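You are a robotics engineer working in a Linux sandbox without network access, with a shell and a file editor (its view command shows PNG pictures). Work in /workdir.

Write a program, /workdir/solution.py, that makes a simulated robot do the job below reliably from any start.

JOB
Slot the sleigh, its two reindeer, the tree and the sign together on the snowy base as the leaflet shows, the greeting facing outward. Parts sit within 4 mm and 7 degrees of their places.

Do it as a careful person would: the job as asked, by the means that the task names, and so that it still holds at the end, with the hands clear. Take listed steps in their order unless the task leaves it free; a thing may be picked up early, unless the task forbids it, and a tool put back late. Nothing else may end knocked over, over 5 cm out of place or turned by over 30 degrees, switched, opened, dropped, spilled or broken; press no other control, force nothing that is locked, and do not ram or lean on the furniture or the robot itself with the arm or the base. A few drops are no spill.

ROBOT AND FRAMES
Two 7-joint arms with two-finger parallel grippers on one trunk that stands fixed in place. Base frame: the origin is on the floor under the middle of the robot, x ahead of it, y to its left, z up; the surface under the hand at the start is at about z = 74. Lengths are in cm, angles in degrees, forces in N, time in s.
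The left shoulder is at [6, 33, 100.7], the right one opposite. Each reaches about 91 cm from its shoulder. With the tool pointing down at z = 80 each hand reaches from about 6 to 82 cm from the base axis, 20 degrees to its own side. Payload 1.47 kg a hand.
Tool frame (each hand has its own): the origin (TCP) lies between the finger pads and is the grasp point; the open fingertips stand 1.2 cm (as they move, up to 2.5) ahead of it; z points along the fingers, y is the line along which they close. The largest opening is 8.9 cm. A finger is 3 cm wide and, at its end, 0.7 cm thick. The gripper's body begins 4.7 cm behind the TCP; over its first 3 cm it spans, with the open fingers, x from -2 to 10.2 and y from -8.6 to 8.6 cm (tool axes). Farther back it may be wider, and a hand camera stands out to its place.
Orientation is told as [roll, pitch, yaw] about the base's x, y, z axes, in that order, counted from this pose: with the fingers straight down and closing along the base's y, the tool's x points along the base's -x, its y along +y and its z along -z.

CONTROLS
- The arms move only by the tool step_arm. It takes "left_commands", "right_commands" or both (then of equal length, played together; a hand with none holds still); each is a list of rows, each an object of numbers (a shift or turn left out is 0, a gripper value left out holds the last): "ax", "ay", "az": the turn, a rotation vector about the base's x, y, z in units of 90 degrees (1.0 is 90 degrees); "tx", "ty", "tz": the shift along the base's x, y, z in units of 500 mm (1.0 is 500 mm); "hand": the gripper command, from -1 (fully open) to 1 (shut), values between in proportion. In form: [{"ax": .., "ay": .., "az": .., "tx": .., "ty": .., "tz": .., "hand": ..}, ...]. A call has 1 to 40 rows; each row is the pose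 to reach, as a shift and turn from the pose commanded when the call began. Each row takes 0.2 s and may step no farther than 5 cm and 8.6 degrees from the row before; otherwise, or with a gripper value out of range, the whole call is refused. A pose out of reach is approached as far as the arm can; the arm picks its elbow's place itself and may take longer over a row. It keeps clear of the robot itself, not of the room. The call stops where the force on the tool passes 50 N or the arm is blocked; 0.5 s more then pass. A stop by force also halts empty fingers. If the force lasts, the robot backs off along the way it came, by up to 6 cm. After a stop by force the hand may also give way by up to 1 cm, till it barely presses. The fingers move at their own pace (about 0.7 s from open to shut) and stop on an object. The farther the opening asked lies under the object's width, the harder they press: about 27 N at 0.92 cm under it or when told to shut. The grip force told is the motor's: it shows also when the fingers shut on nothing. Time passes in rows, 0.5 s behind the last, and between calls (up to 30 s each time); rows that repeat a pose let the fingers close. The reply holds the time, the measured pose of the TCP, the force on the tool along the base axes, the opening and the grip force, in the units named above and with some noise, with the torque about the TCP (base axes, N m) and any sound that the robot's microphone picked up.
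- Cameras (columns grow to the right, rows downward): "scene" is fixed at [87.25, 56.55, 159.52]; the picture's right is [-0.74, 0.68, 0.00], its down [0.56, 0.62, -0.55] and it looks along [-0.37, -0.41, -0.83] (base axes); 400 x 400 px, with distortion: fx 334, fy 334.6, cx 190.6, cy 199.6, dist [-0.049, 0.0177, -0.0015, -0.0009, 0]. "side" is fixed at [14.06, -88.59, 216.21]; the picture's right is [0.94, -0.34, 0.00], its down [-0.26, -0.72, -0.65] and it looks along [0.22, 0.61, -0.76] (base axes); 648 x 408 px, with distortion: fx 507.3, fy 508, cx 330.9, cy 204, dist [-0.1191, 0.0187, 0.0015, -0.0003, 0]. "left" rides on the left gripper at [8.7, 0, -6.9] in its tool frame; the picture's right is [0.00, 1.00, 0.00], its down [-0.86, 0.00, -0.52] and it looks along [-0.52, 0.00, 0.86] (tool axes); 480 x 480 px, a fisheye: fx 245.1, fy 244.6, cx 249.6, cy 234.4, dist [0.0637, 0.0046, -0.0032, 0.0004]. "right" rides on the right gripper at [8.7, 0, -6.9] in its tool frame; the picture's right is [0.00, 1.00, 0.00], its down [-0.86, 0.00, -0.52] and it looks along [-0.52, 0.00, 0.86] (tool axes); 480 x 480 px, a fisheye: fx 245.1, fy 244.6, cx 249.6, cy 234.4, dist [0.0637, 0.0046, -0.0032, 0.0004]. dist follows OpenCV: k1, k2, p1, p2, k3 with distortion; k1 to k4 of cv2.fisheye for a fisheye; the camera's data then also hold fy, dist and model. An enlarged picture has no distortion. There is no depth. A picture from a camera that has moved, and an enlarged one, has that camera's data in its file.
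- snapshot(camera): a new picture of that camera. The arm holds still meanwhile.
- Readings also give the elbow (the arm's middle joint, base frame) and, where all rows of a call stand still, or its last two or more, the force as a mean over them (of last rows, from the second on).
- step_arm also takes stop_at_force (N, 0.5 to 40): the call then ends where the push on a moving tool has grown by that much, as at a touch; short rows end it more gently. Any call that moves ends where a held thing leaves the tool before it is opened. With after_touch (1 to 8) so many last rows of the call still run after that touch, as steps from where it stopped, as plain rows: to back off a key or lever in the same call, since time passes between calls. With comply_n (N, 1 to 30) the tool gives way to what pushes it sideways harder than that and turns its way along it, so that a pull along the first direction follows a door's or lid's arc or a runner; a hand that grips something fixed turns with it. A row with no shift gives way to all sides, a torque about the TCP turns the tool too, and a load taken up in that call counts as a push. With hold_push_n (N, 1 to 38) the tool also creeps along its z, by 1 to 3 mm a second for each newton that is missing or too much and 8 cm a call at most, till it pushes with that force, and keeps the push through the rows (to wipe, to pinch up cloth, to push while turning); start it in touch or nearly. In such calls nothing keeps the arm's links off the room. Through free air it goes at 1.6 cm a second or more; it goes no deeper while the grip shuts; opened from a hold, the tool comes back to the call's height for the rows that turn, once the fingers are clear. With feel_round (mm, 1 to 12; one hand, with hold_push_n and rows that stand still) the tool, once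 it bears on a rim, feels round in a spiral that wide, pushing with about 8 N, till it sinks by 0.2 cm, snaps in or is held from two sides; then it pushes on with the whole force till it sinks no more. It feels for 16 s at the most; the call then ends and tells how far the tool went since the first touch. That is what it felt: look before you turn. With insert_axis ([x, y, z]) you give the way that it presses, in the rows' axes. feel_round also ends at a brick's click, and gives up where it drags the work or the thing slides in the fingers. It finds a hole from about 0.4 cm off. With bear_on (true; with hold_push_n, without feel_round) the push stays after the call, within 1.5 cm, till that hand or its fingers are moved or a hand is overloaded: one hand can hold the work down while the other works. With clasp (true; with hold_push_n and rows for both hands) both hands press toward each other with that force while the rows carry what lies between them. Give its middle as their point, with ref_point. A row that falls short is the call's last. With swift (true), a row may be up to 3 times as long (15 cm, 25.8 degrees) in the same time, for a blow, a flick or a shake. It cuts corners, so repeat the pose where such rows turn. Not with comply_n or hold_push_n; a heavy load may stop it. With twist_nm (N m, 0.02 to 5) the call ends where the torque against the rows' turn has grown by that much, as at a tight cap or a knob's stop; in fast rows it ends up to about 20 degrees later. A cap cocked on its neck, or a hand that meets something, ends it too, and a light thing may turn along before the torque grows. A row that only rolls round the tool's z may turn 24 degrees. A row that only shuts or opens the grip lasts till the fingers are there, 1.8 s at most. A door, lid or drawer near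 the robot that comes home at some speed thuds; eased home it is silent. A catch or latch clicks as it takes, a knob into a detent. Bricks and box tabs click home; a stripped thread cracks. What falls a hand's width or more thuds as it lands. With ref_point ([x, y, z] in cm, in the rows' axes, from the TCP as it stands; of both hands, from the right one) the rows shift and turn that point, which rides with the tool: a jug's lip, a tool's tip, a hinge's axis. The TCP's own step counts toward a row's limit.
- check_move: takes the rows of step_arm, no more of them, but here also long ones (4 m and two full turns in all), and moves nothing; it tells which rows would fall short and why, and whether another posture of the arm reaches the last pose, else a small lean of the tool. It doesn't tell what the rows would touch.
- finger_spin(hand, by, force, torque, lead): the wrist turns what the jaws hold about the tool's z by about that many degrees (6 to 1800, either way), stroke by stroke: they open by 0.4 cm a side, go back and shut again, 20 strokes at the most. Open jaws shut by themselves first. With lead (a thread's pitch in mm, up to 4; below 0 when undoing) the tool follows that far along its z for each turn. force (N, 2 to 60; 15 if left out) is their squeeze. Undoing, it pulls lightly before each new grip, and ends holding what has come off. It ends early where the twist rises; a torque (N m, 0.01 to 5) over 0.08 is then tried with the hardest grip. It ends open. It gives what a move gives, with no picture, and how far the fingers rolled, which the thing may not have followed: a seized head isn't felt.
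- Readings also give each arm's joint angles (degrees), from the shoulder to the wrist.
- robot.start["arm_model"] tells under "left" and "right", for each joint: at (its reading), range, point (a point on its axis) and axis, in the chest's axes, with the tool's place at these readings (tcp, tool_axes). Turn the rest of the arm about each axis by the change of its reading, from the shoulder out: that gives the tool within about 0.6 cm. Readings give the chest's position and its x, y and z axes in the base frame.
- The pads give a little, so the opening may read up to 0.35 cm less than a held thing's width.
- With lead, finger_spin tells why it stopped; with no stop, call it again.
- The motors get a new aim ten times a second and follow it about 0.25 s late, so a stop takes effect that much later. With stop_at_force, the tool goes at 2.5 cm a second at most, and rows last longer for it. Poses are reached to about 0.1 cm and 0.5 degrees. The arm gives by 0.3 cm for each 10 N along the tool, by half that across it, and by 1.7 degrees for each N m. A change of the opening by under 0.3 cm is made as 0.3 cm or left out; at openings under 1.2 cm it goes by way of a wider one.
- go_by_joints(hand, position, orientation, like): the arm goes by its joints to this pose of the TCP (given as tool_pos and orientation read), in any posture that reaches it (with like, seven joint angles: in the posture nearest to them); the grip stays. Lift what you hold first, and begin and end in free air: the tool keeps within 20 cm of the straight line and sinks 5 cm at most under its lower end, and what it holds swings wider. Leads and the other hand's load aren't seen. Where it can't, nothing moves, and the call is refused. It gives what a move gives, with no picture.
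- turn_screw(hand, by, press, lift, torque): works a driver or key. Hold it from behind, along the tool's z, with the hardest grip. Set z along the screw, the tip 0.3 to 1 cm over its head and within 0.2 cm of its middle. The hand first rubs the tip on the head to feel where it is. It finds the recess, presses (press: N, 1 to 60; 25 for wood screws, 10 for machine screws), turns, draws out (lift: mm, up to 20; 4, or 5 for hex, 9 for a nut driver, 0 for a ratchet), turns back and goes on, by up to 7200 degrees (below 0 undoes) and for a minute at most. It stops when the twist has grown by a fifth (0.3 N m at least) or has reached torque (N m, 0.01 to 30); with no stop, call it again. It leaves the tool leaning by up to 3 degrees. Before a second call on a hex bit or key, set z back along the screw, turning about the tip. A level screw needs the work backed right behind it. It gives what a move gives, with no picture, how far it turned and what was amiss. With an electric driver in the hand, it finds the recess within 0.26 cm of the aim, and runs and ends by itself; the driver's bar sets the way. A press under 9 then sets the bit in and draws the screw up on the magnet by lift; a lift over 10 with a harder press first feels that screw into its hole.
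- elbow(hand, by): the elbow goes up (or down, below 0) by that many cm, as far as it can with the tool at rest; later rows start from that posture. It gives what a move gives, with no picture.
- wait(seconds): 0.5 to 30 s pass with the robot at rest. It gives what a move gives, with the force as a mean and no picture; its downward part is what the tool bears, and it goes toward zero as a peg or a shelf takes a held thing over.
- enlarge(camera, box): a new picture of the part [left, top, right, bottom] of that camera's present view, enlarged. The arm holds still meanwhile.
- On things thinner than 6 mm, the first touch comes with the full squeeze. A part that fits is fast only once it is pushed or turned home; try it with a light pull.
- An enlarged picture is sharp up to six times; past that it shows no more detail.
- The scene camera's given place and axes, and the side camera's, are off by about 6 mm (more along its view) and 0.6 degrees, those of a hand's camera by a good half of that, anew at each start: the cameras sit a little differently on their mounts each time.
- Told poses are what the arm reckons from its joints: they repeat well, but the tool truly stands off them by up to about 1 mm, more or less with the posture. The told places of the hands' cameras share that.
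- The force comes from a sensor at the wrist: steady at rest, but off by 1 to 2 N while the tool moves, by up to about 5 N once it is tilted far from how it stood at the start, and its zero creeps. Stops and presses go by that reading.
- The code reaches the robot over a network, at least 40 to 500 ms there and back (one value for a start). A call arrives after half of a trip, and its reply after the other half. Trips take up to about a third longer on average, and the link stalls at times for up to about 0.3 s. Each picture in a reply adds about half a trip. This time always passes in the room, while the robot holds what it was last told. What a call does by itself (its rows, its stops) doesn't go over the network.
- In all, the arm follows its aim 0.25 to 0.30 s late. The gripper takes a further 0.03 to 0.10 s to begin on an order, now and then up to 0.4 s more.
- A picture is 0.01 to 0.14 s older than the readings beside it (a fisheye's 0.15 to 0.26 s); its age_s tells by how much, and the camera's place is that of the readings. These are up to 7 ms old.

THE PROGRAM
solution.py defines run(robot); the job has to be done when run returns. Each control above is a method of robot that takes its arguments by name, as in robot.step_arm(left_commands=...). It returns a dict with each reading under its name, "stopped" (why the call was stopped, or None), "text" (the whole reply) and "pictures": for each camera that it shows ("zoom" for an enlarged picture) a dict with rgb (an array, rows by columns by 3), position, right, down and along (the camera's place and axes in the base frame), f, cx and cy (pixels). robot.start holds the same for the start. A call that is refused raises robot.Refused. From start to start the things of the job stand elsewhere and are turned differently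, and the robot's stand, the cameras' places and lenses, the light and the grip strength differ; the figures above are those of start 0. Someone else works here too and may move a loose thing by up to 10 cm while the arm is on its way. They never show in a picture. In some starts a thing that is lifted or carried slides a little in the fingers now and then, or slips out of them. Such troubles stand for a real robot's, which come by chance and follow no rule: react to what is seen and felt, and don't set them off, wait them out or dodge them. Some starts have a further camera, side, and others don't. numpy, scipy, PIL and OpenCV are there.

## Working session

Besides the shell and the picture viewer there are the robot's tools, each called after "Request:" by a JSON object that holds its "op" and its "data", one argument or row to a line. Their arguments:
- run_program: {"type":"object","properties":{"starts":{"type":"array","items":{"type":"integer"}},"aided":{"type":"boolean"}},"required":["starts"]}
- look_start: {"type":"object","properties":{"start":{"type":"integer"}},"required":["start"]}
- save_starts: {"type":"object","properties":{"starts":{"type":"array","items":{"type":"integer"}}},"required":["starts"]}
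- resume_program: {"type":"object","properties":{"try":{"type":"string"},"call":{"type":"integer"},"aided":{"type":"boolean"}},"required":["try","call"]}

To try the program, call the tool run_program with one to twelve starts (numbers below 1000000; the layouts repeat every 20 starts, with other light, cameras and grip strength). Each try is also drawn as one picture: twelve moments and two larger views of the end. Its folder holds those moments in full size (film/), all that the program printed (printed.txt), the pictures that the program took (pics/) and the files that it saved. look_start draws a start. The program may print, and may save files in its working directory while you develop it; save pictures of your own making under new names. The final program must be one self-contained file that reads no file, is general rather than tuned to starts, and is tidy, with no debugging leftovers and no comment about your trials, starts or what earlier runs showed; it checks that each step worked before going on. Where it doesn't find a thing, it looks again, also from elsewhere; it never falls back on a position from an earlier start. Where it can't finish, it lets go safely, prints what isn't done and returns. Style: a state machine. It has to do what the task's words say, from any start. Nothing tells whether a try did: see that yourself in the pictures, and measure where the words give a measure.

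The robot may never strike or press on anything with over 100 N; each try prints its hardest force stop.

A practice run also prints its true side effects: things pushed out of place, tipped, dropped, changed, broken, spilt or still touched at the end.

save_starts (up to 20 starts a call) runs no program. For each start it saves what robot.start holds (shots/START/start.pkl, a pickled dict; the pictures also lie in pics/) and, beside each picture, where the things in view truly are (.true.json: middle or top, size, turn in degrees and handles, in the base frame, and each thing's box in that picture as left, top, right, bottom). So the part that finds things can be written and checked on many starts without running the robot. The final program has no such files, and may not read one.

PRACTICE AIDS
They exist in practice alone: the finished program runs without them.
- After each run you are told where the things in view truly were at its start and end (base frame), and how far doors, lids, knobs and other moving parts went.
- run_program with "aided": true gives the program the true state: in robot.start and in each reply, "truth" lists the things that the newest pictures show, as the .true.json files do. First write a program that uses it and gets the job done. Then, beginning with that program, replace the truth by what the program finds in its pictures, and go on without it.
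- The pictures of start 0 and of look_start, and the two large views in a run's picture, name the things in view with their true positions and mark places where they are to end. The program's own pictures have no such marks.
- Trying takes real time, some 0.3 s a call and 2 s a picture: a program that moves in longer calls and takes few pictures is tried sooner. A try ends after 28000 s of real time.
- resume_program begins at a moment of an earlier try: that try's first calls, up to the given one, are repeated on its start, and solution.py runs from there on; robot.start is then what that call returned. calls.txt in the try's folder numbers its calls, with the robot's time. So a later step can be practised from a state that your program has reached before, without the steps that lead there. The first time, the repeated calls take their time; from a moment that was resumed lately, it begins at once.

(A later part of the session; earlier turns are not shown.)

View /workdir/tmp/a.png

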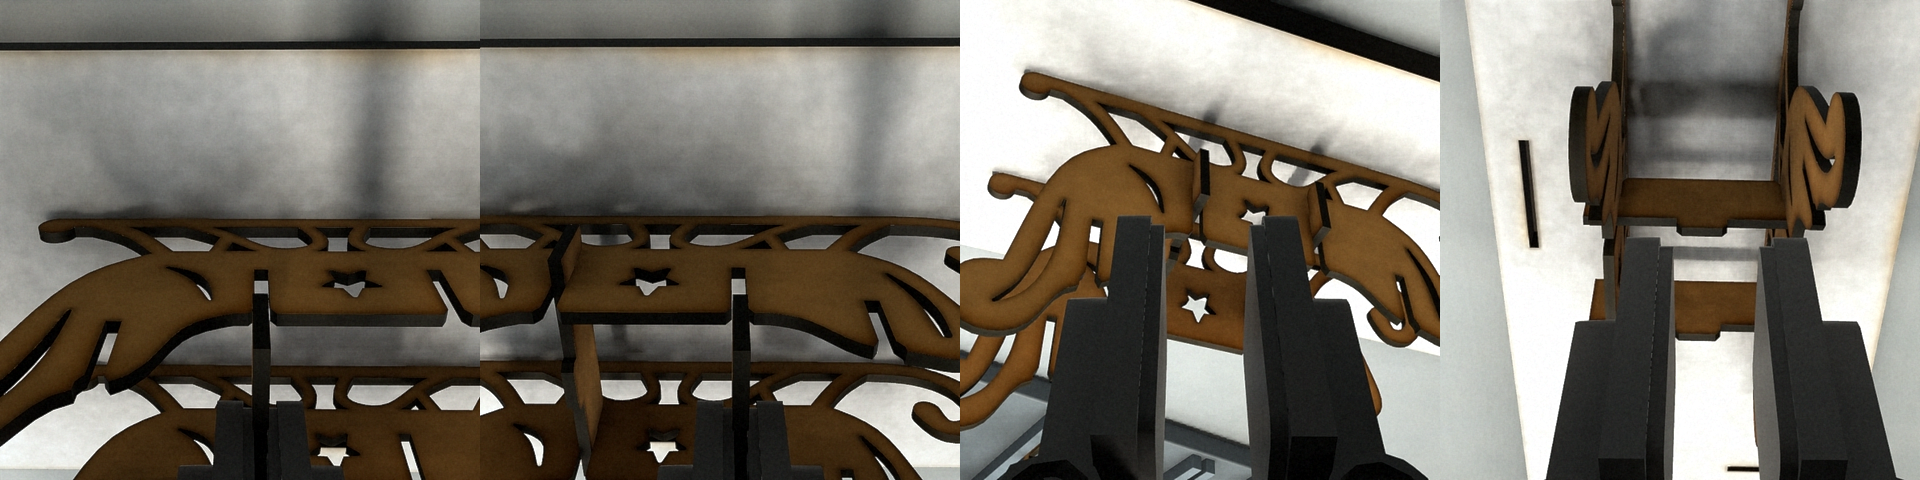

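View /workdir/tmp/b.png

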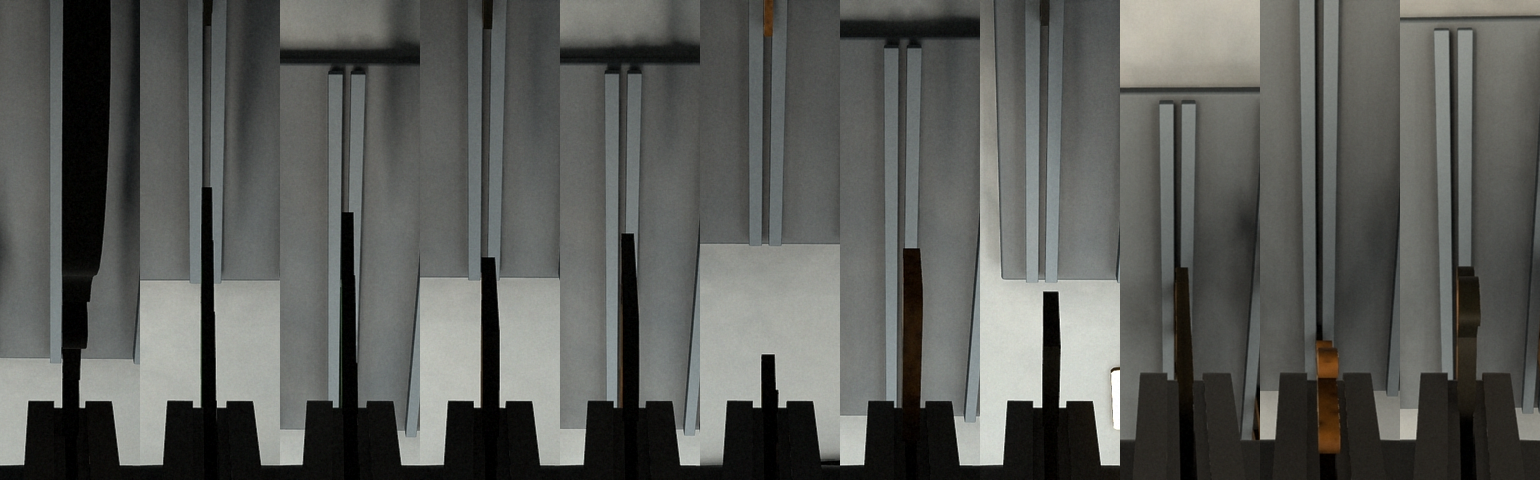

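```bash
cd /workdir; ls; ls dev runs tmp | head -150; cat dev/base1.py; cat dev/vis0.py
```

```text
dev
pics
runs
shots
solution.py
start0
tmp
dev:
ba0.py
ba1.py
ba2.py
ba3.py
base0.py
base1.py
kin0.py
look1.py
outl.py
reach1.py
stitch.py
vis0.py

runs:
002_start0
003_start0
004_start0
005_start0
006_start0
007_start0
008_start0

tmp:
a.png
b.png
ba1.pkl
leaf.png
leaf_c.png
lrack.png
lrack_s.png
m_left.png
m_right.png
m_scene.png
o_antler.png
o_back.png
o_bearer.png
o_body.png
o_leg.png
o_short.png
o_sign.png
o_star.png
o_tall.png
o_wall.png
outl.pkl
rrack.png
rrack_s.png
import numpy as np, cv2, pickle, time, json
from scipy.spatial.transform import Rotation as Rot
np.set_printoptions(precision=3,suppress=True,linewidth=200)
R0=np.diag([-1.,1,-1])
def ori(r,p,y): return Rot.from_euler('xyz',[r,p,y],degrees=True).as_matrix()@R0
def TT(R,p):
    T=np.eye(4); T[:3,:3]=R; T[:3,3]=p; return T
def rv(v): return Rot.from_rotvec(v,degrees=True).as_matrix()
def lg(R): return Rot.from_matrix(R).as_rotvec(degrees=True)
MOUNT=TT(np.array([[0,1,0],[-.8559,0,-.5171],[-.5171,0,.8559]]).T,[8.68,0,-6.99])
class X:
    def __init__(s,robot):
        s.r=robot; s.last=robot.start; s.n=0; s.rec=[]
        s.lens={h:robot.start['pictures'][h] for h in ('left','right') if h in robot.start['pictures']}
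    def pose(s,h):
        return TT(ori(*s.last[h+'_orientation']),s.last[h+'_tool_pos'])
    def rows(s,h,d,w,hand=None,step=4.0,hold=1,**kw):
        n=int(max(1,np.ceil(np.linalg.norm(d)/step),np.ceil(np.linalg.norm(w)/8)))
        rows=[]
        for i in list(range(1,n+1))+[n]*hold:
            a=i/n
            row=dict(tx=d[0]*a/50,ty=d[1]*a/50,tz=d[2]*a/50,ax=w[0]*a/90,ay=w[1]*a/90,az=w[2]*a/90)
            if hand is not None: row['hand']=hand
            rows.append(row)
        s.last=s.r.step_arm(**{h+'_commands':rows},**kw)
        if s.last['stopped']: print('STOPPED',s.last['stopped'])
        return s.last
    def move(s,h,p,R=None,**kw):
        T=s.pose(h)
        if R is None: R=T[:3,:3]
        s.rows(h,np.array(p)-T[:3,3],lg(R@T[:3,:3].T),**kw)
        e=s.err(h,p,R)
        if np.abs(e[:3]).max()>.25: print('short',h,p,e)
        return s.last
    def err(s,h,p,R):
        T=s.pose(h); return np.r_[np.array(p)-T[:3,3],lg(R@T[:3,:3].T)]
    def settle(s,h,p,R,n=3,verbose=False):
        for i in range(n):
            e=s.err(h,p,R)
            if verbose: print('   err',e,s.last['t'])
            if np.abs(e[:3]).max()<.015 and np.abs(e[3:]).max()<.11: break
            s.rows(h,e[:3],e[3:])
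        if verbose: print('   end',s.err(h,p,R))
    def grip(s,h,v):
        s.last=s.r.step_arm(**{h+'_commands':[dict(hand=v)]}); return s.last[h+'_width']
    def keep(s,r,p,name):
        s.last={**s.last,**r}; q=dict(p); q['name']=name; q['read']={k:v for k,v in s.last.items() if k not in('pictures','text','arm_model')}; q['text']=r['text']
        pickle.dump(q,open('p%03d_%s.pkl'%(s.n,name),'wb')); s.n+=1; return q
    def snap(s,cam,name):
        r=s.r.snapshot(camera=cam); return s.keep(r,r['pictures'][cam],name)
    def zoom(s,cam,box,name):
        r=s.r.enlarge(camera=cam,box=[int(b) for b in box]); return s.keep(r,r['pictures']['zoom'],name)
    def pix(s,h,P):
        L=s.lens[h]; C=np.linalg.inv(s.pose(h)@MOUNT); q=C[:3,:3]@np.array(P,float)+C[:3,3]
        r=np.hypot(q[0],q[1]); th=np.arctan2(r,q[2]); k=L['dist']; d=th*(1+k[0]*th**2+k[1]*th**4+k[2]*th**6+k[3]*th**8)
        return np.array([L['cx']+L['f']*d*q[0]/r,L['cy']+L['fy']*d*q[1]/r])
    def zoom_at(s,h,P,size,name):
        u=np.clip(s.pix(h,P),size/2,480-size/2); return s.zoom(h,[u[0]-size/2,u[1]-size/2,u[0]+size/2,u[1]+size/2],name)
class Kin:
    def __init__(s,start,h):
        m=start['arm_model'][h]; C=np.array(start['chest axes']).T; c=np.array(start['chest position'])
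        s.q0=np.radians(m['at']); s.lo,s.hi=np.radians(m['range']).T
        s.P=np.array(m['point'])@C.T+c; A=np.array(m['axis'])@C.T; s.A=A/np.linalg.norm(A,axis=1)[:,None]
        u,_,v=np.linalg.svd(C@np.array(m['tool_axes']).T); s.T0=TT(u@v,C@np.array(m['tcp'])+c)
        s.K=np.array([[[0,-a[2],a[1]],[a[2],0,-a[0]],[-a[1],a[0],0]] for a in s.A]); s.K2=s.K@s.K
    def fk(s,q):
        d=q-s.q0; Rs=np.eye(3)+np.sin(d)[:,None,None]*s.K+(1-np.cos(d))[:,None,None]*s.K2
        R=np.eye(3); t=np.zeros(3); P=np.empty((7,3)); A=np.empty((7,3))
        for i in range(7):
            P[i]=R@s.P[i]+t; A[i]=R@s.A[i]; R=R@Rs[i]; t=P[i]-R@s.P[i]
        return TT(R,t)@s.T0,P,A
    def ik(s,T,q,n=60):
        q=np.array(q,float)
        for i in range(n):
            F,P,A=s.fk(q); e=np.r_[(T[:3,3]-F[:3,3])/30,cv2.Rodrigues(T[:3,:3]@F[:3,:3].T)[0].ravel()]
            if np.abs(e).max()<1e-3: return q
            J=np.r_[np.cross(A,F[:3,3]-P).T/30,A.T]
            dq=J.T@np.linalg.solve(J@J.T+np.eye(6)*2e-3,e); q=np.clip(q+dq*min(1,.4/np.abs(dq).max()),s.lo,s.hi)
        return None
def euler(R): return [float(a) for a in Rot.from_matrix(R@R0).as_euler('xyz',degrees=True)]
def jump(x,h,p,R,seed):
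    K=Kin(x.r.start,h); q=K.ik(TT(R,p),np.radians(seed),200)
    x.last=x.r.go_by_joints(hand=h,position=[float(a) for a in p],orientation=euler(R),like=[float(a) for a in np.degrees(q)])
    print('jump',h,np.degrees(q).round(),x.last[h+'_joint angles'],x.err(h,p,R),x.last['t'],x.last['stopped'])
def tiles(x,h,P,name,size=90):
    U=np.array([x.pix(h,p) for p in P]); lo=U.min(0); hi=U.max(0)
    n=np.maximum(1,np.ceil((hi-lo-10)/(size-10))).astype(int)
    for j in range(n[1]):
        for i in range(n[0]):
            c=(lo+hi)/2+(np.array([i,j])-(n-1)/2)*(size-10); c=np.clip(c,size/2,480-size/2)
            x.zoom(h,[c[0]-size/2,c[1]-size/2,c[0]+size/2,c[1]+size/2],name)
import sys; sys.path.insert(0,'/workdir/dev')
from base1 import *
import glob
from scipy.ndimage import map_coordinates, gaussian_filter
from scipy.optimize import least_squares
def load(pat): return [pickle.load(open(f,'rb')) for f in sorted(glob.glob(pat))]
def camT(p):
    R=np.c_[p['right'],p['down'],p['along']]; u,_,v=np.linalg.svd(R); return TT(u@v,p['position'])
def toolT(p,h): return TT(ori(*p['read'][h+'_orientation']),p['read'][h+'_tool_pos'])
def app(T,P): return np.asarray(P,float)@T[:3,:3].T+T[:3,3]
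def proj(p,q):
    if p.get('model')=='fisheye':
        r=np.hypot(q[...,0],q[...,1]); th=np.arctan2(r,q[...,2]); k=p['dist']; d=th*(1+k[0]*th**2+k[1]*th**4+k[2]*th**6+k[3]*th**8)/r
        return np.stack([p['cx']+p['f']*d*q[...,0],p['cy']+p['fy']*d*q[...,1]],-1)
    return np.stack([p['cx']+p['f']*q[...,0]/q[...,2],p['cy']+p.get('fy',p['f'])*q[...,1]/q[...,2]],-1)
def rect(p,C,T,xr,yr,res):
    xs=np.arange(xr[0],xr[1],res)+res/2; ys=np.arange(yr[1],yr[0],-res)-res/2
    G=np.stack(np.broadcast_arrays(xs[None],ys[:,None],0),-1)
    uv=proj(p,app(np.linalg.inv(C)@T,G)).astype(np.float32)
    return cv2.remap(p['rgb'],uv[...,0],uv[...,1],cv2.INTER_CUBIC)
def D(v): return TT(rv(v[3:6]),v[:3])
CAL={'left':D(np.array([-0.231,-0.424,-0.075,0.19,-0.791,-0.135])),'right':D(np.array([-0.254,0.194,0.498,-0.026,-0.208,0.221]))}
def which(p):
    return min(('left','right'),key=lambda h:np.linalg.norm((toolT(p,h)@MOUNT)[:3,3]-p['position']))
def calT(p):
    h=which(p); C=camT(p); return TT(C[:3,:3],toolT(p,h)[:3,3]+C[:3,:3]@MOUNT[:3,:3].T@MOUNT[:3,3])@CAL[h]
def ortho(ps,T,xr,yr,res):
    acc=0; wt=0
    w0=np.minimum(np.arange(480)+1,480-np.arange(480)).astype(np.float32); w0=(np.minimum(w0[:,None],w0[None])/50)**4
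    for p in ps:
        C=calT(p); w=rect({**p,'rgb':w0},C,T,xr,yr,res).clip(0)
        acc=acc+rect({**p,'rgb':p['rgb'].astype(np.float32)},C,T,xr,yr,res)*w[...,None]; wt=wt+w
    return (acc/np.maximum(wt,1e-9)[...,None]).clip(0,255).astype(np.uint8)
```

```bash
cd /workdir; cat solution.py; ls runs/008*; ls runs/007*; cat shots/0/pics/*scene*.true.json | head -60
```

```text
import numpy as np, cv2, pickle, time, json
from scipy.spatial.transform import Rotation as Rot
np.set_printoptions(precision=3,suppress=True,linewidth=200)
R0=np.diag([-1.,1,-1])
def ori(r,p,y): return Rot.from_euler('xyz',[r,p,y],degrees=True).as_matrix()@R0
def TT(R,p):
    T=np.eye(4); T[:3,:3]=R; T[:3,3]=p; return T
def rv(v): return Rot.from_rotvec(v,degrees=True).as_matrix()
def lg(R): return Rot.from_matrix(R).as_rotvec(degrees=True)
MOUNT=TT(np.array([[0,1,0],[-.8559,0,-.5171],[-.5171,0,.8559]]).T,[8.68,0,-6.99])
class X:
    def __init__(s,robot):
        s.r=robot; s.last=robot.start; s.n=0; s.rec=[]
        s.lens={h:robot.start['pictures'][h] for h in ('left','right') if h in robot.start['pictures']}
    def pose(s,h):
        return TT(ori(*s.last[h+'_orientation']),s.last[h+'_tool_pos'])
    def rows(s,h,d,w,hand=None,step=4.0,hold=1,**kw):
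        n=int(max(1,np.ceil(np.linalg.norm(d)/step),np.ceil(np.linalg.norm(w)/8)))
        rows=[]
        for i in list(range(1,n+1))+[n]*hold:
            a=i/n
            row=dict(tx=d[0]*a/50,ty=d[1]*a/50,tz=d[2]*a/50,ax=w[0]*a/90,ay=w[1]*a/90,az=w[2]*a/90)
            if hand is not None: row['hand']=hand
            rows.append(row)
        s.last=s.r.step_arm(**{h+'_commands':rows},**kw)
        if s.last['stopped']: print('STOPPED',s.last['stopped'])
        return s.last
    def move(s,h,p,R=None,**kw):
        T=s.pose(h)
        if R is None: R=T[:3,:3]
        s.rows(h,np.array(p)-T[:3,3],lg(R@T[:3,:3].T),**kw)
        e=s.err(h,p,R)
        if np.abs(e[:3]).max()>.25: print('short',h,p,e)
        return s.last
    def err(s,h,p,R):
        T=s.pose(h); return np.r_[np.array(p)-T[:3,3],lg(R@T[:3,:3].T)]
    def settle(s,h,p,R,n=3,verbose=False):
        for i in range(n):
            e=s.err(h,p,R)
            if verbose: print('   err',e,s.last['t'])
            if np.abs(e[:3]).max()<.015 and np.abs(e[3:]).max()<.11: break
            s.rows(h,e[:3],e[3:])
        if verbose: print('   end',s.err(h,p,R))
    def grip(s,h,v):
        s.last=s.r.step_arm(**{h+'_commands':[dict(hand=v)]}); return s.last[h+'_width']
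    def keep(s,r,p,name):
        s.last={**s.last,**r}; q=dict(p); q['name']=name; q['read']={k:v for k,v in s.last.items() if k not in('pictures','text','arm_model')}; q['text']=r['text']
        pickle.dump(q,open('p%03d_%s.pkl'%(s.n,name),'wb')); s.n+=1; return q
    def snap(s,cam,name):
        r=s.r.snapshot(camera=cam); return s.keep(r,r['pictures'][cam],name)
    def zoom(s,cam,box,name):
        r=s.r.enlarge(camera=cam,box=[int(b) for b in box]); return s.keep(r,r['pictures']['zoom'],name)
    def pix(s,h,P):
        L=s.lens[h]; C=np.linalg.inv(s.pose(h)@MOUNT); q=C[:3,:3]@np.array(P,float)+C[:3,3]
        r=np.hypot(q[0],q[1]); th=np.arctan2(r,q[2]); k=L['dist']; d=th*(1+k[0]*th**2+k[1]*th**4+k[2]*th**6+k[3]*th**8)
        return np.array([L['cx']+L['f']*d*q[0]/r,L['cy']+L['fy']*d*q[1]/r])
    def zoom_at(s,h,P,size,name):
        u=np.clip(s.pix(h,P),size/2,480-size/2); return s.zoom(h,[u[0]-size/2,u[1]-size/2,u[0]+size/2,u[1]+size/2],name)
class Kin:
    def __init__(s,start,h):
        m=start['arm_model'][h]; C=np.array(start['chest axes']).T; c=np.array(start['chest position'])
        s.q0=np.radians(m['at']); s.lo,s.hi=np.radians(m['range']).T
        s.P=np.array(m['point'])@C.T+c; A=np.array(m['axis'])@C.T; s.A=A/np.linalg.norm(A,axis=1)[:,None]
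        u,_,v=np.linalg.svd(C@np.array(m['tool_axes']).T); s.T0=TT(u@v,C@np.array(m['tcp'])+c)
        s.K=np.array([[[0,-a[2],a[1]],[a[2],0,-a[0]],[-a[1],a[0],0]] for a in s.A]); s.K2=s.K@s.K
    def fk(s,q):
        d=q-s.q0; Rs=np.eye(3)+np.sin(d)[:,None,None]*s.K+(1-np.cos(d))[:,None,None]*s.K2
        R=np.eye(3); t=np.zeros(3); P=np.empty((7,3)); A=np.empty((7,3))
        for i in range(7):
            P[i]=R@s.P[i]+t; A[i]=R@s.A[i]; R=R@Rs[i]; t=P[i]-R@s.P[i]
        return TT(R,t)@s.T0,P,A
    def ik(s,T,q,n=60):
        q=np.array(q,float)
        for i in range(n):
            F,P,A=s.fk(q); e=np.r_[(T[:3,3]-F[:3,3])/30,cv2.Rodrigues(T[:3,:3]@F[:3,:3].T)[0].ravel()]
            if np.abs(e).max()<1e-3: return q
            J=np.r_[np.cross(A,F[:3,3]-P).T/30,A.T]
            dq=J.T@np.linalg.solve(J@J.T+np.eye(6)*2e-3,e); q=np.clip(q+dq*min(1,.4/np.abs(dq).max()),s.lo,s.hi)
        return None
def euler(R): return [float(a) for a in Rot.from_matrix(R@R0).as_euler('xyz',degrees=True)]
def jump(x,h,p,R,seed):
    K=Kin(x.r.start,h); q=K.ik(TT(R,p),np.radians(seed),200)
    x.last=x.r.go_by_joints(hand=h,position=[float(a) for a in p],orientation=euler(R),like=[float(a) for a in np.degrees(q)])
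    print('jump',h,np.degrees(q).round(),x.last[h+'_joint angles'],x.err(h,p,R),x.last['t'],x.last['stopped'])
def tiles(x,h,P,name,size=90):
    U=np.array([x.pix(h,p) for p in P]); lo=U.min(0); hi=U.max(0)
    n=np.maximum(1,np.ceil((hi-lo-10)/(size-10))).astype(int)
    for j in range(n[1]):
        for i in range(n[0]):
            c=(lo+hi)/2+(np.array([i,j])-(n-1)/2)*(size-10); c=np.clip(c,size/2,480-size/2)
            x.zoom(h,[c[0]-size/2,c[1]-size/2,c[0]+size/2,c[1]+size/2],name)
def app(T,P): return np.asarray(P,float)@T[:3,:3].T+T[:3,3]
def run(robot):
    x=X(robot); h='left'
    L=TT(rv([0,0,-95.7]),[56.133,44.274,75.3]); B=TT(rv([0,0,-1.196]),[53.779,12.215,75.615])@TT(np.eye(3),[0.01,-.043,0])
    x.move('right',[42,-20,100],ori(0,0,0))
    def st(tag,T):
        r=x.last; e=np.linalg.inv(T)@x.pose(h); print('  ',tag,(e[:3,3]*[10,10,-10]).round(1),lg(e[:3,:3]).round(1),'F',(T[:3,:3].T@r[h+'_wrist_force']*[1,1,-1]).round(1),r[h+'_wrist_torque'],r['t'],[l for l in r['text'].split('\n') if not l.startswith(('left','right','chest','t:'))])
    def go(T,**kw): x.move(h,T[:3,3],T[:3,:3],**kw)
    def up(T,d,y=0): return TT(T[:3,:3],T[:3,3]+[0,0,d]+T[:3,1]*y)
    def fine(T,n=5):
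        for i in range(n):
            e=x.err(h,T[:3,3],T[:3,:3]); l=T[:3,:3].T@e[:3]
            if abs(l[1])<.016 and abs(l[0])<.05 and abs(e[3:]).max()<.25: break
            x.rows(h,e[:3],e[3:],hold=0)
    def pick(u,v,gx,tip):
        G=TT(R0,[gx,0,tip+2.5]); T=L@TT(np.eye(3),[u,v,0])@G
        x.move(h,np.r_[x.pose(h)[:2,3],95],hand=.7); go(up(T,95-T[2,3])); go(T,step=2.5); fine(T,1); st('pre',T); x.grip(h,1); st('grip',T)
        Gm=np.linalg.inv(L@TT(np.eye(3),[u,v,0]))@x.pose(h); G=TT(rv([0,lg(Gm[:3,:3]@R0.T)[1],0])@R0,Gm[:3,3]*[1,0,1])
        go(up(T,95-T[2,3]),step=2); return G
    def down(T,d,f):
        x.last=robot.step_arm(**{h+'_commands':[dict(tz=-d*i/4/50) for i in range(1,5)]},stop_at_force=f)
    G=pick(-.5,6.6,.3,4.3)
    T=B@TT(np.eye(3),[-2.6,2.5,-.9])@G
    go(up(T,12)); go(up(T,1.3))
    for off in (.15,.1,.06,.04,-.04,-.07,0):
        go(up(T,1.1,off)); fine(up(T,1.1,off)); st('hover %.2f'%off,T); down(T,.6,3); st('down',T)
    go(up(T,1.1,.15)); down(T,.6,2); st('touch',T)
    x.last=robot.step_arm(left_commands=[{}]*2,hold_push_n=10,feel_round=3); st('feel',T)
    for i in range(4): x.rows(h,np.array([0,0,-.15]),np.zeros(3),stop_at_force=15); st('push',T)
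    x.grip(h,.7); st('open',T); go(up(T,8))
    G=pick(-.5,11,.3,4.3)
    T=B@TT(np.eye(3),[-2.6,-2.5,-.9])@G
    go(up(T,12)); go(up(T,1.1,.1)); down(T,.6,2); st('touch',T)
    y=T[:3,1]
    x.last=robot.step_arm(left_commands=[{}]*3,hold_push_n=3); st('hold',T)
    for i in range(4):
        x.last=robot.step_arm(left_commands=[dict(tx=-y[0]*k*.025/50,ty=-y[1]*k*.025/50) for k in (1,2)],hold_push_n=3); st('slide',T)
    for i in range(8): x.rows(h,np.array([0,0,-.15]),np.zeros(3),stop_at_force=15); st('push',T)
    for i in range(3): x.rows(h,np.array([0,0,.2]),np.zeros(3),stop_at_force=15); st('pull',T)
    down(T,1,15); st('push',T)
    x.grip(h,.7); st('open',T); go(up(T,8))
    for u,bx in((-5,-4.3),(5,-.3)):
        G=pick(u,-11,0,1.0)
        T=B@TT(rv([0,0,-90]),[bx,0,2.1])@G
        go(up(T,12)); go(up(T,3.3)); fine(up(T,3.3)); st('hover',T)
        x.zoom(h,[170,120,330,300],'hover')
        for i in range(12): x.rows(h,np.array([0,0,-.3]),np.zeros(3),stop_at_force=8,hold=0); st('push',T)
        x.grip(h,.7); st('open',T); go(up(T,8))
    x.move(h,[47,22,90],ori(0,-10,-70)); x.zoom_at(h,app(B,[-2.6,0,3]),140,'res')
    x.move(h,[45,12.3,90],ori(0,0,0)); x.zoom_at(h,app(B,[-2.6,0,3]),140,'res')
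calls.txt
film
film.png
p000_hover.pkl
p001_hover.pkl
p002_res.pkl
p003_res.pkl
pics
printed.txt
solution.py
calls.txt
film
film.png
p000_lrack.pkl
p001_lrack.pkl
p002_lrack.pkl
p003_lrack.pkl
p004_rrack.pkl
p005_rrack.pkl
p006_rrack.pkl
p007_rrack.pkl
p008_held_wall.pkl
p009_held_tall.pkl
p010_held_short.pkl
p011_held_dash.pkl
p012_held_back.pkl
p013_held_star.pkl
p014_held_sign.pkl
p015_held_bearer.pkl
p016_flat34_48.pkl
p017_flat34_48.pkl
p018_flat34_48.pkl
p019_flat34_48.pkl
p020_flat34_48.pkl
p021_flat34_48.pkl
p022_flat34_29.pkl
p023_flat34_29.pkl
p024_flat34_29.pkl
p025_flat34_29.pkl
p026_flat34_29.pkl
p027_flat34_29.pkl
p028_flat47_26.pkl
p029_flat47_26.pkl
p030_flat47_26.pkl
p031_flat47_26.pkl
p032_flat47_26.pkl
p033_flat47_26.pkl
p034_flat57_26.pkl
p035_flat57_26.pkl
p036_flat57_26.pkl
p037_flat57_26.pkl
p038_flat57_26.pkl
p039_flat57_26.pkl
p040_flat67_26.pkl
p041_flat67_26.pkl
p042_flat67_26.pkl
p043_flat67_26.pkl
p044_flat67_26.pkl
p045_flat67_26.pkl
p046_held_leg.pkl
p047_held_antler.pkl
p048_held_body.pkl
p049_flat32_-5.pkl
p050_flat32_-5.pkl
p051_flat32_-5.pkl
p052_flat32_-5.pkl
p053_flat32_-5.pkl
p054_flat32_-5.pkl
p055_flat32_-18.pkl
p056_flat32_-18.pkl
p057_flat32_-18.pkl
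p058_flat32_-18.pkl
p059_flat32_-18.pkl
p060_flat32_-18.pkl
p061_seat.pkl
p062_seat.pkl
p063_seat.pkl
p064_seat.pkl
p065_treeend.pkl
p066_treeend.pkl
p067_treeend.pkl
p068_treeend.pkl
pics
printed.txt
solution.py
{"time_s": 0.0, "things": [{"name": "snowy base", "centre": [53.9, 12.2, 74.8], "size": [38.0, 14.0, 1.6], "yaw": -1.0, "tilt": 0, "foot_top_z": [74.0, 75.6], "box": [112, 158, 238, 260]}, {"name": "sleigh wall", "centre": [62.7, 43.4, 80.5], "size": [17.8, 10.3, 0.3], "yaw": -96.0, "tilt": 90, "foot_top_z": [75.3, 85.6], "box": [211, 267, 263, 326]}, {"name": "seat bearer", "centre": [45.7, 50.3, 76.5], "size": [6.6, 2.3, 0.3], "yaw": -96.0, "tilt": 90, "foot_top_z": [75.3, 77.6], "box": [287, 262, 307, 284]}, {"name": "sleigh wall", "centre": [67.1, 43.0, 80.5], "size": [17.8, 10.3, 0.3], "yaw": -96.0, "tilt": 90, "foot_top_z": [75.3, 85.6], "box": [197, 277, 248, 337]}, {"name": "seat bearer", "centre": [44.7, 40.4, 76.5], "size": [6.6, 2.3, 0.3], "yaw": -96.0, "tilt": 90, "foot_top_z": [75.3, 77.6], "box": [261, 235, 279, 255]}, {"name": "sleigh backrest", "centre": [54.4, 49.5, 78.1], "size": [6.6, 5.6, 0.3], "yaw": -96.0, "tilt": 90, "foot_top_z": [75.3, 80.9], "box": [263, 279, 284, 304]}, {"name": "sleigh dashboard", "centre": [53.4, 39.5, 77.3], "size": [6.6, 3.9, 0.3], "yaw": -96.0, "tilt": 90, "foot_top_z": [75.3, 79.2], "box": [238, 251, 256, 274]}, {"name": "sleigh seat", "centre": [41.2, -14.6, 76.3], "size": [5.6, 4.6, 0.3], "yaw": -104.0, "tilt": 0, "foot_top_z": [76.1, 76.4], "box": [145, 126, 164, 141]}, {"name": "short tree half", "centre": [58.8, 49.0, 79.6], "size": [6.6, 8.5, 0.3], "yaw": -96.0, "tilt": 90, "foot_top_z": [75.3, 83.8], "box": [250, 290, 270, 313]}, {"name": "tall tree half", "centre": [57.8, 39.1, 80.3], "size": [6.6, 10.0,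 0.3], "yaw": -96.0, "tilt": 90, "foot_top_z": [75.3, 85.3], "box": [225, 257, 242, 283]}, {"name": "tree star", "centre": [48.9, 38.2, 77.2], "size": [3.8, 3.6, 0.3], "yaw": -96.0, "tilt": 90, "foot_top_z": [75.3, 79.0], "box": [249, 242, 259, 254]}, {"name": "greeting sign", "centre": [50.0, 48.9, 76.8], "size": [9.0, 2.9, 0.3], "yaw": -96.0, "tilt": 90, "foot_top_z": [75.3, 78.2], "box": [270, 265, 296, 293]}, {"name": "reindeer body", "centre": [57.5, -15.0, 77.9], "size": [9.2, 5.2, 0.3], "yaw": -104.0, "tilt": 90, "foot_top_z": [75.3, 80.5], "box": [109, 141, 121, 165]}, {"name": "reindeer leg piece", "centre": [49.7, -9.6, 78.2], "size": [3.0, 5.7, 0.3], "yaw": -104.0, "tilt": 90, "foot_top_z": [75.3, 81.0], "box": [140, 143, 147, 158]}, {"name": "reindeer leg piece", "centre": [48.0, -16.4, 78.2], "size": [3.0, 5.7, 0.3], "yaw": -104.0, "tilt": 90, "foot_top_z": [75.3, 81.0], "box": [132, 129, 138, 144]}, {"name": "antler piece", "centre": [53.0, -14.5, 77.6], "size": [5.8, 4.5, 0.3], "yaw": -104.0, "tilt": 90, "foot_top_z": [75.3, 79.8], "box": [123, 139, 130, 154]}]}
```

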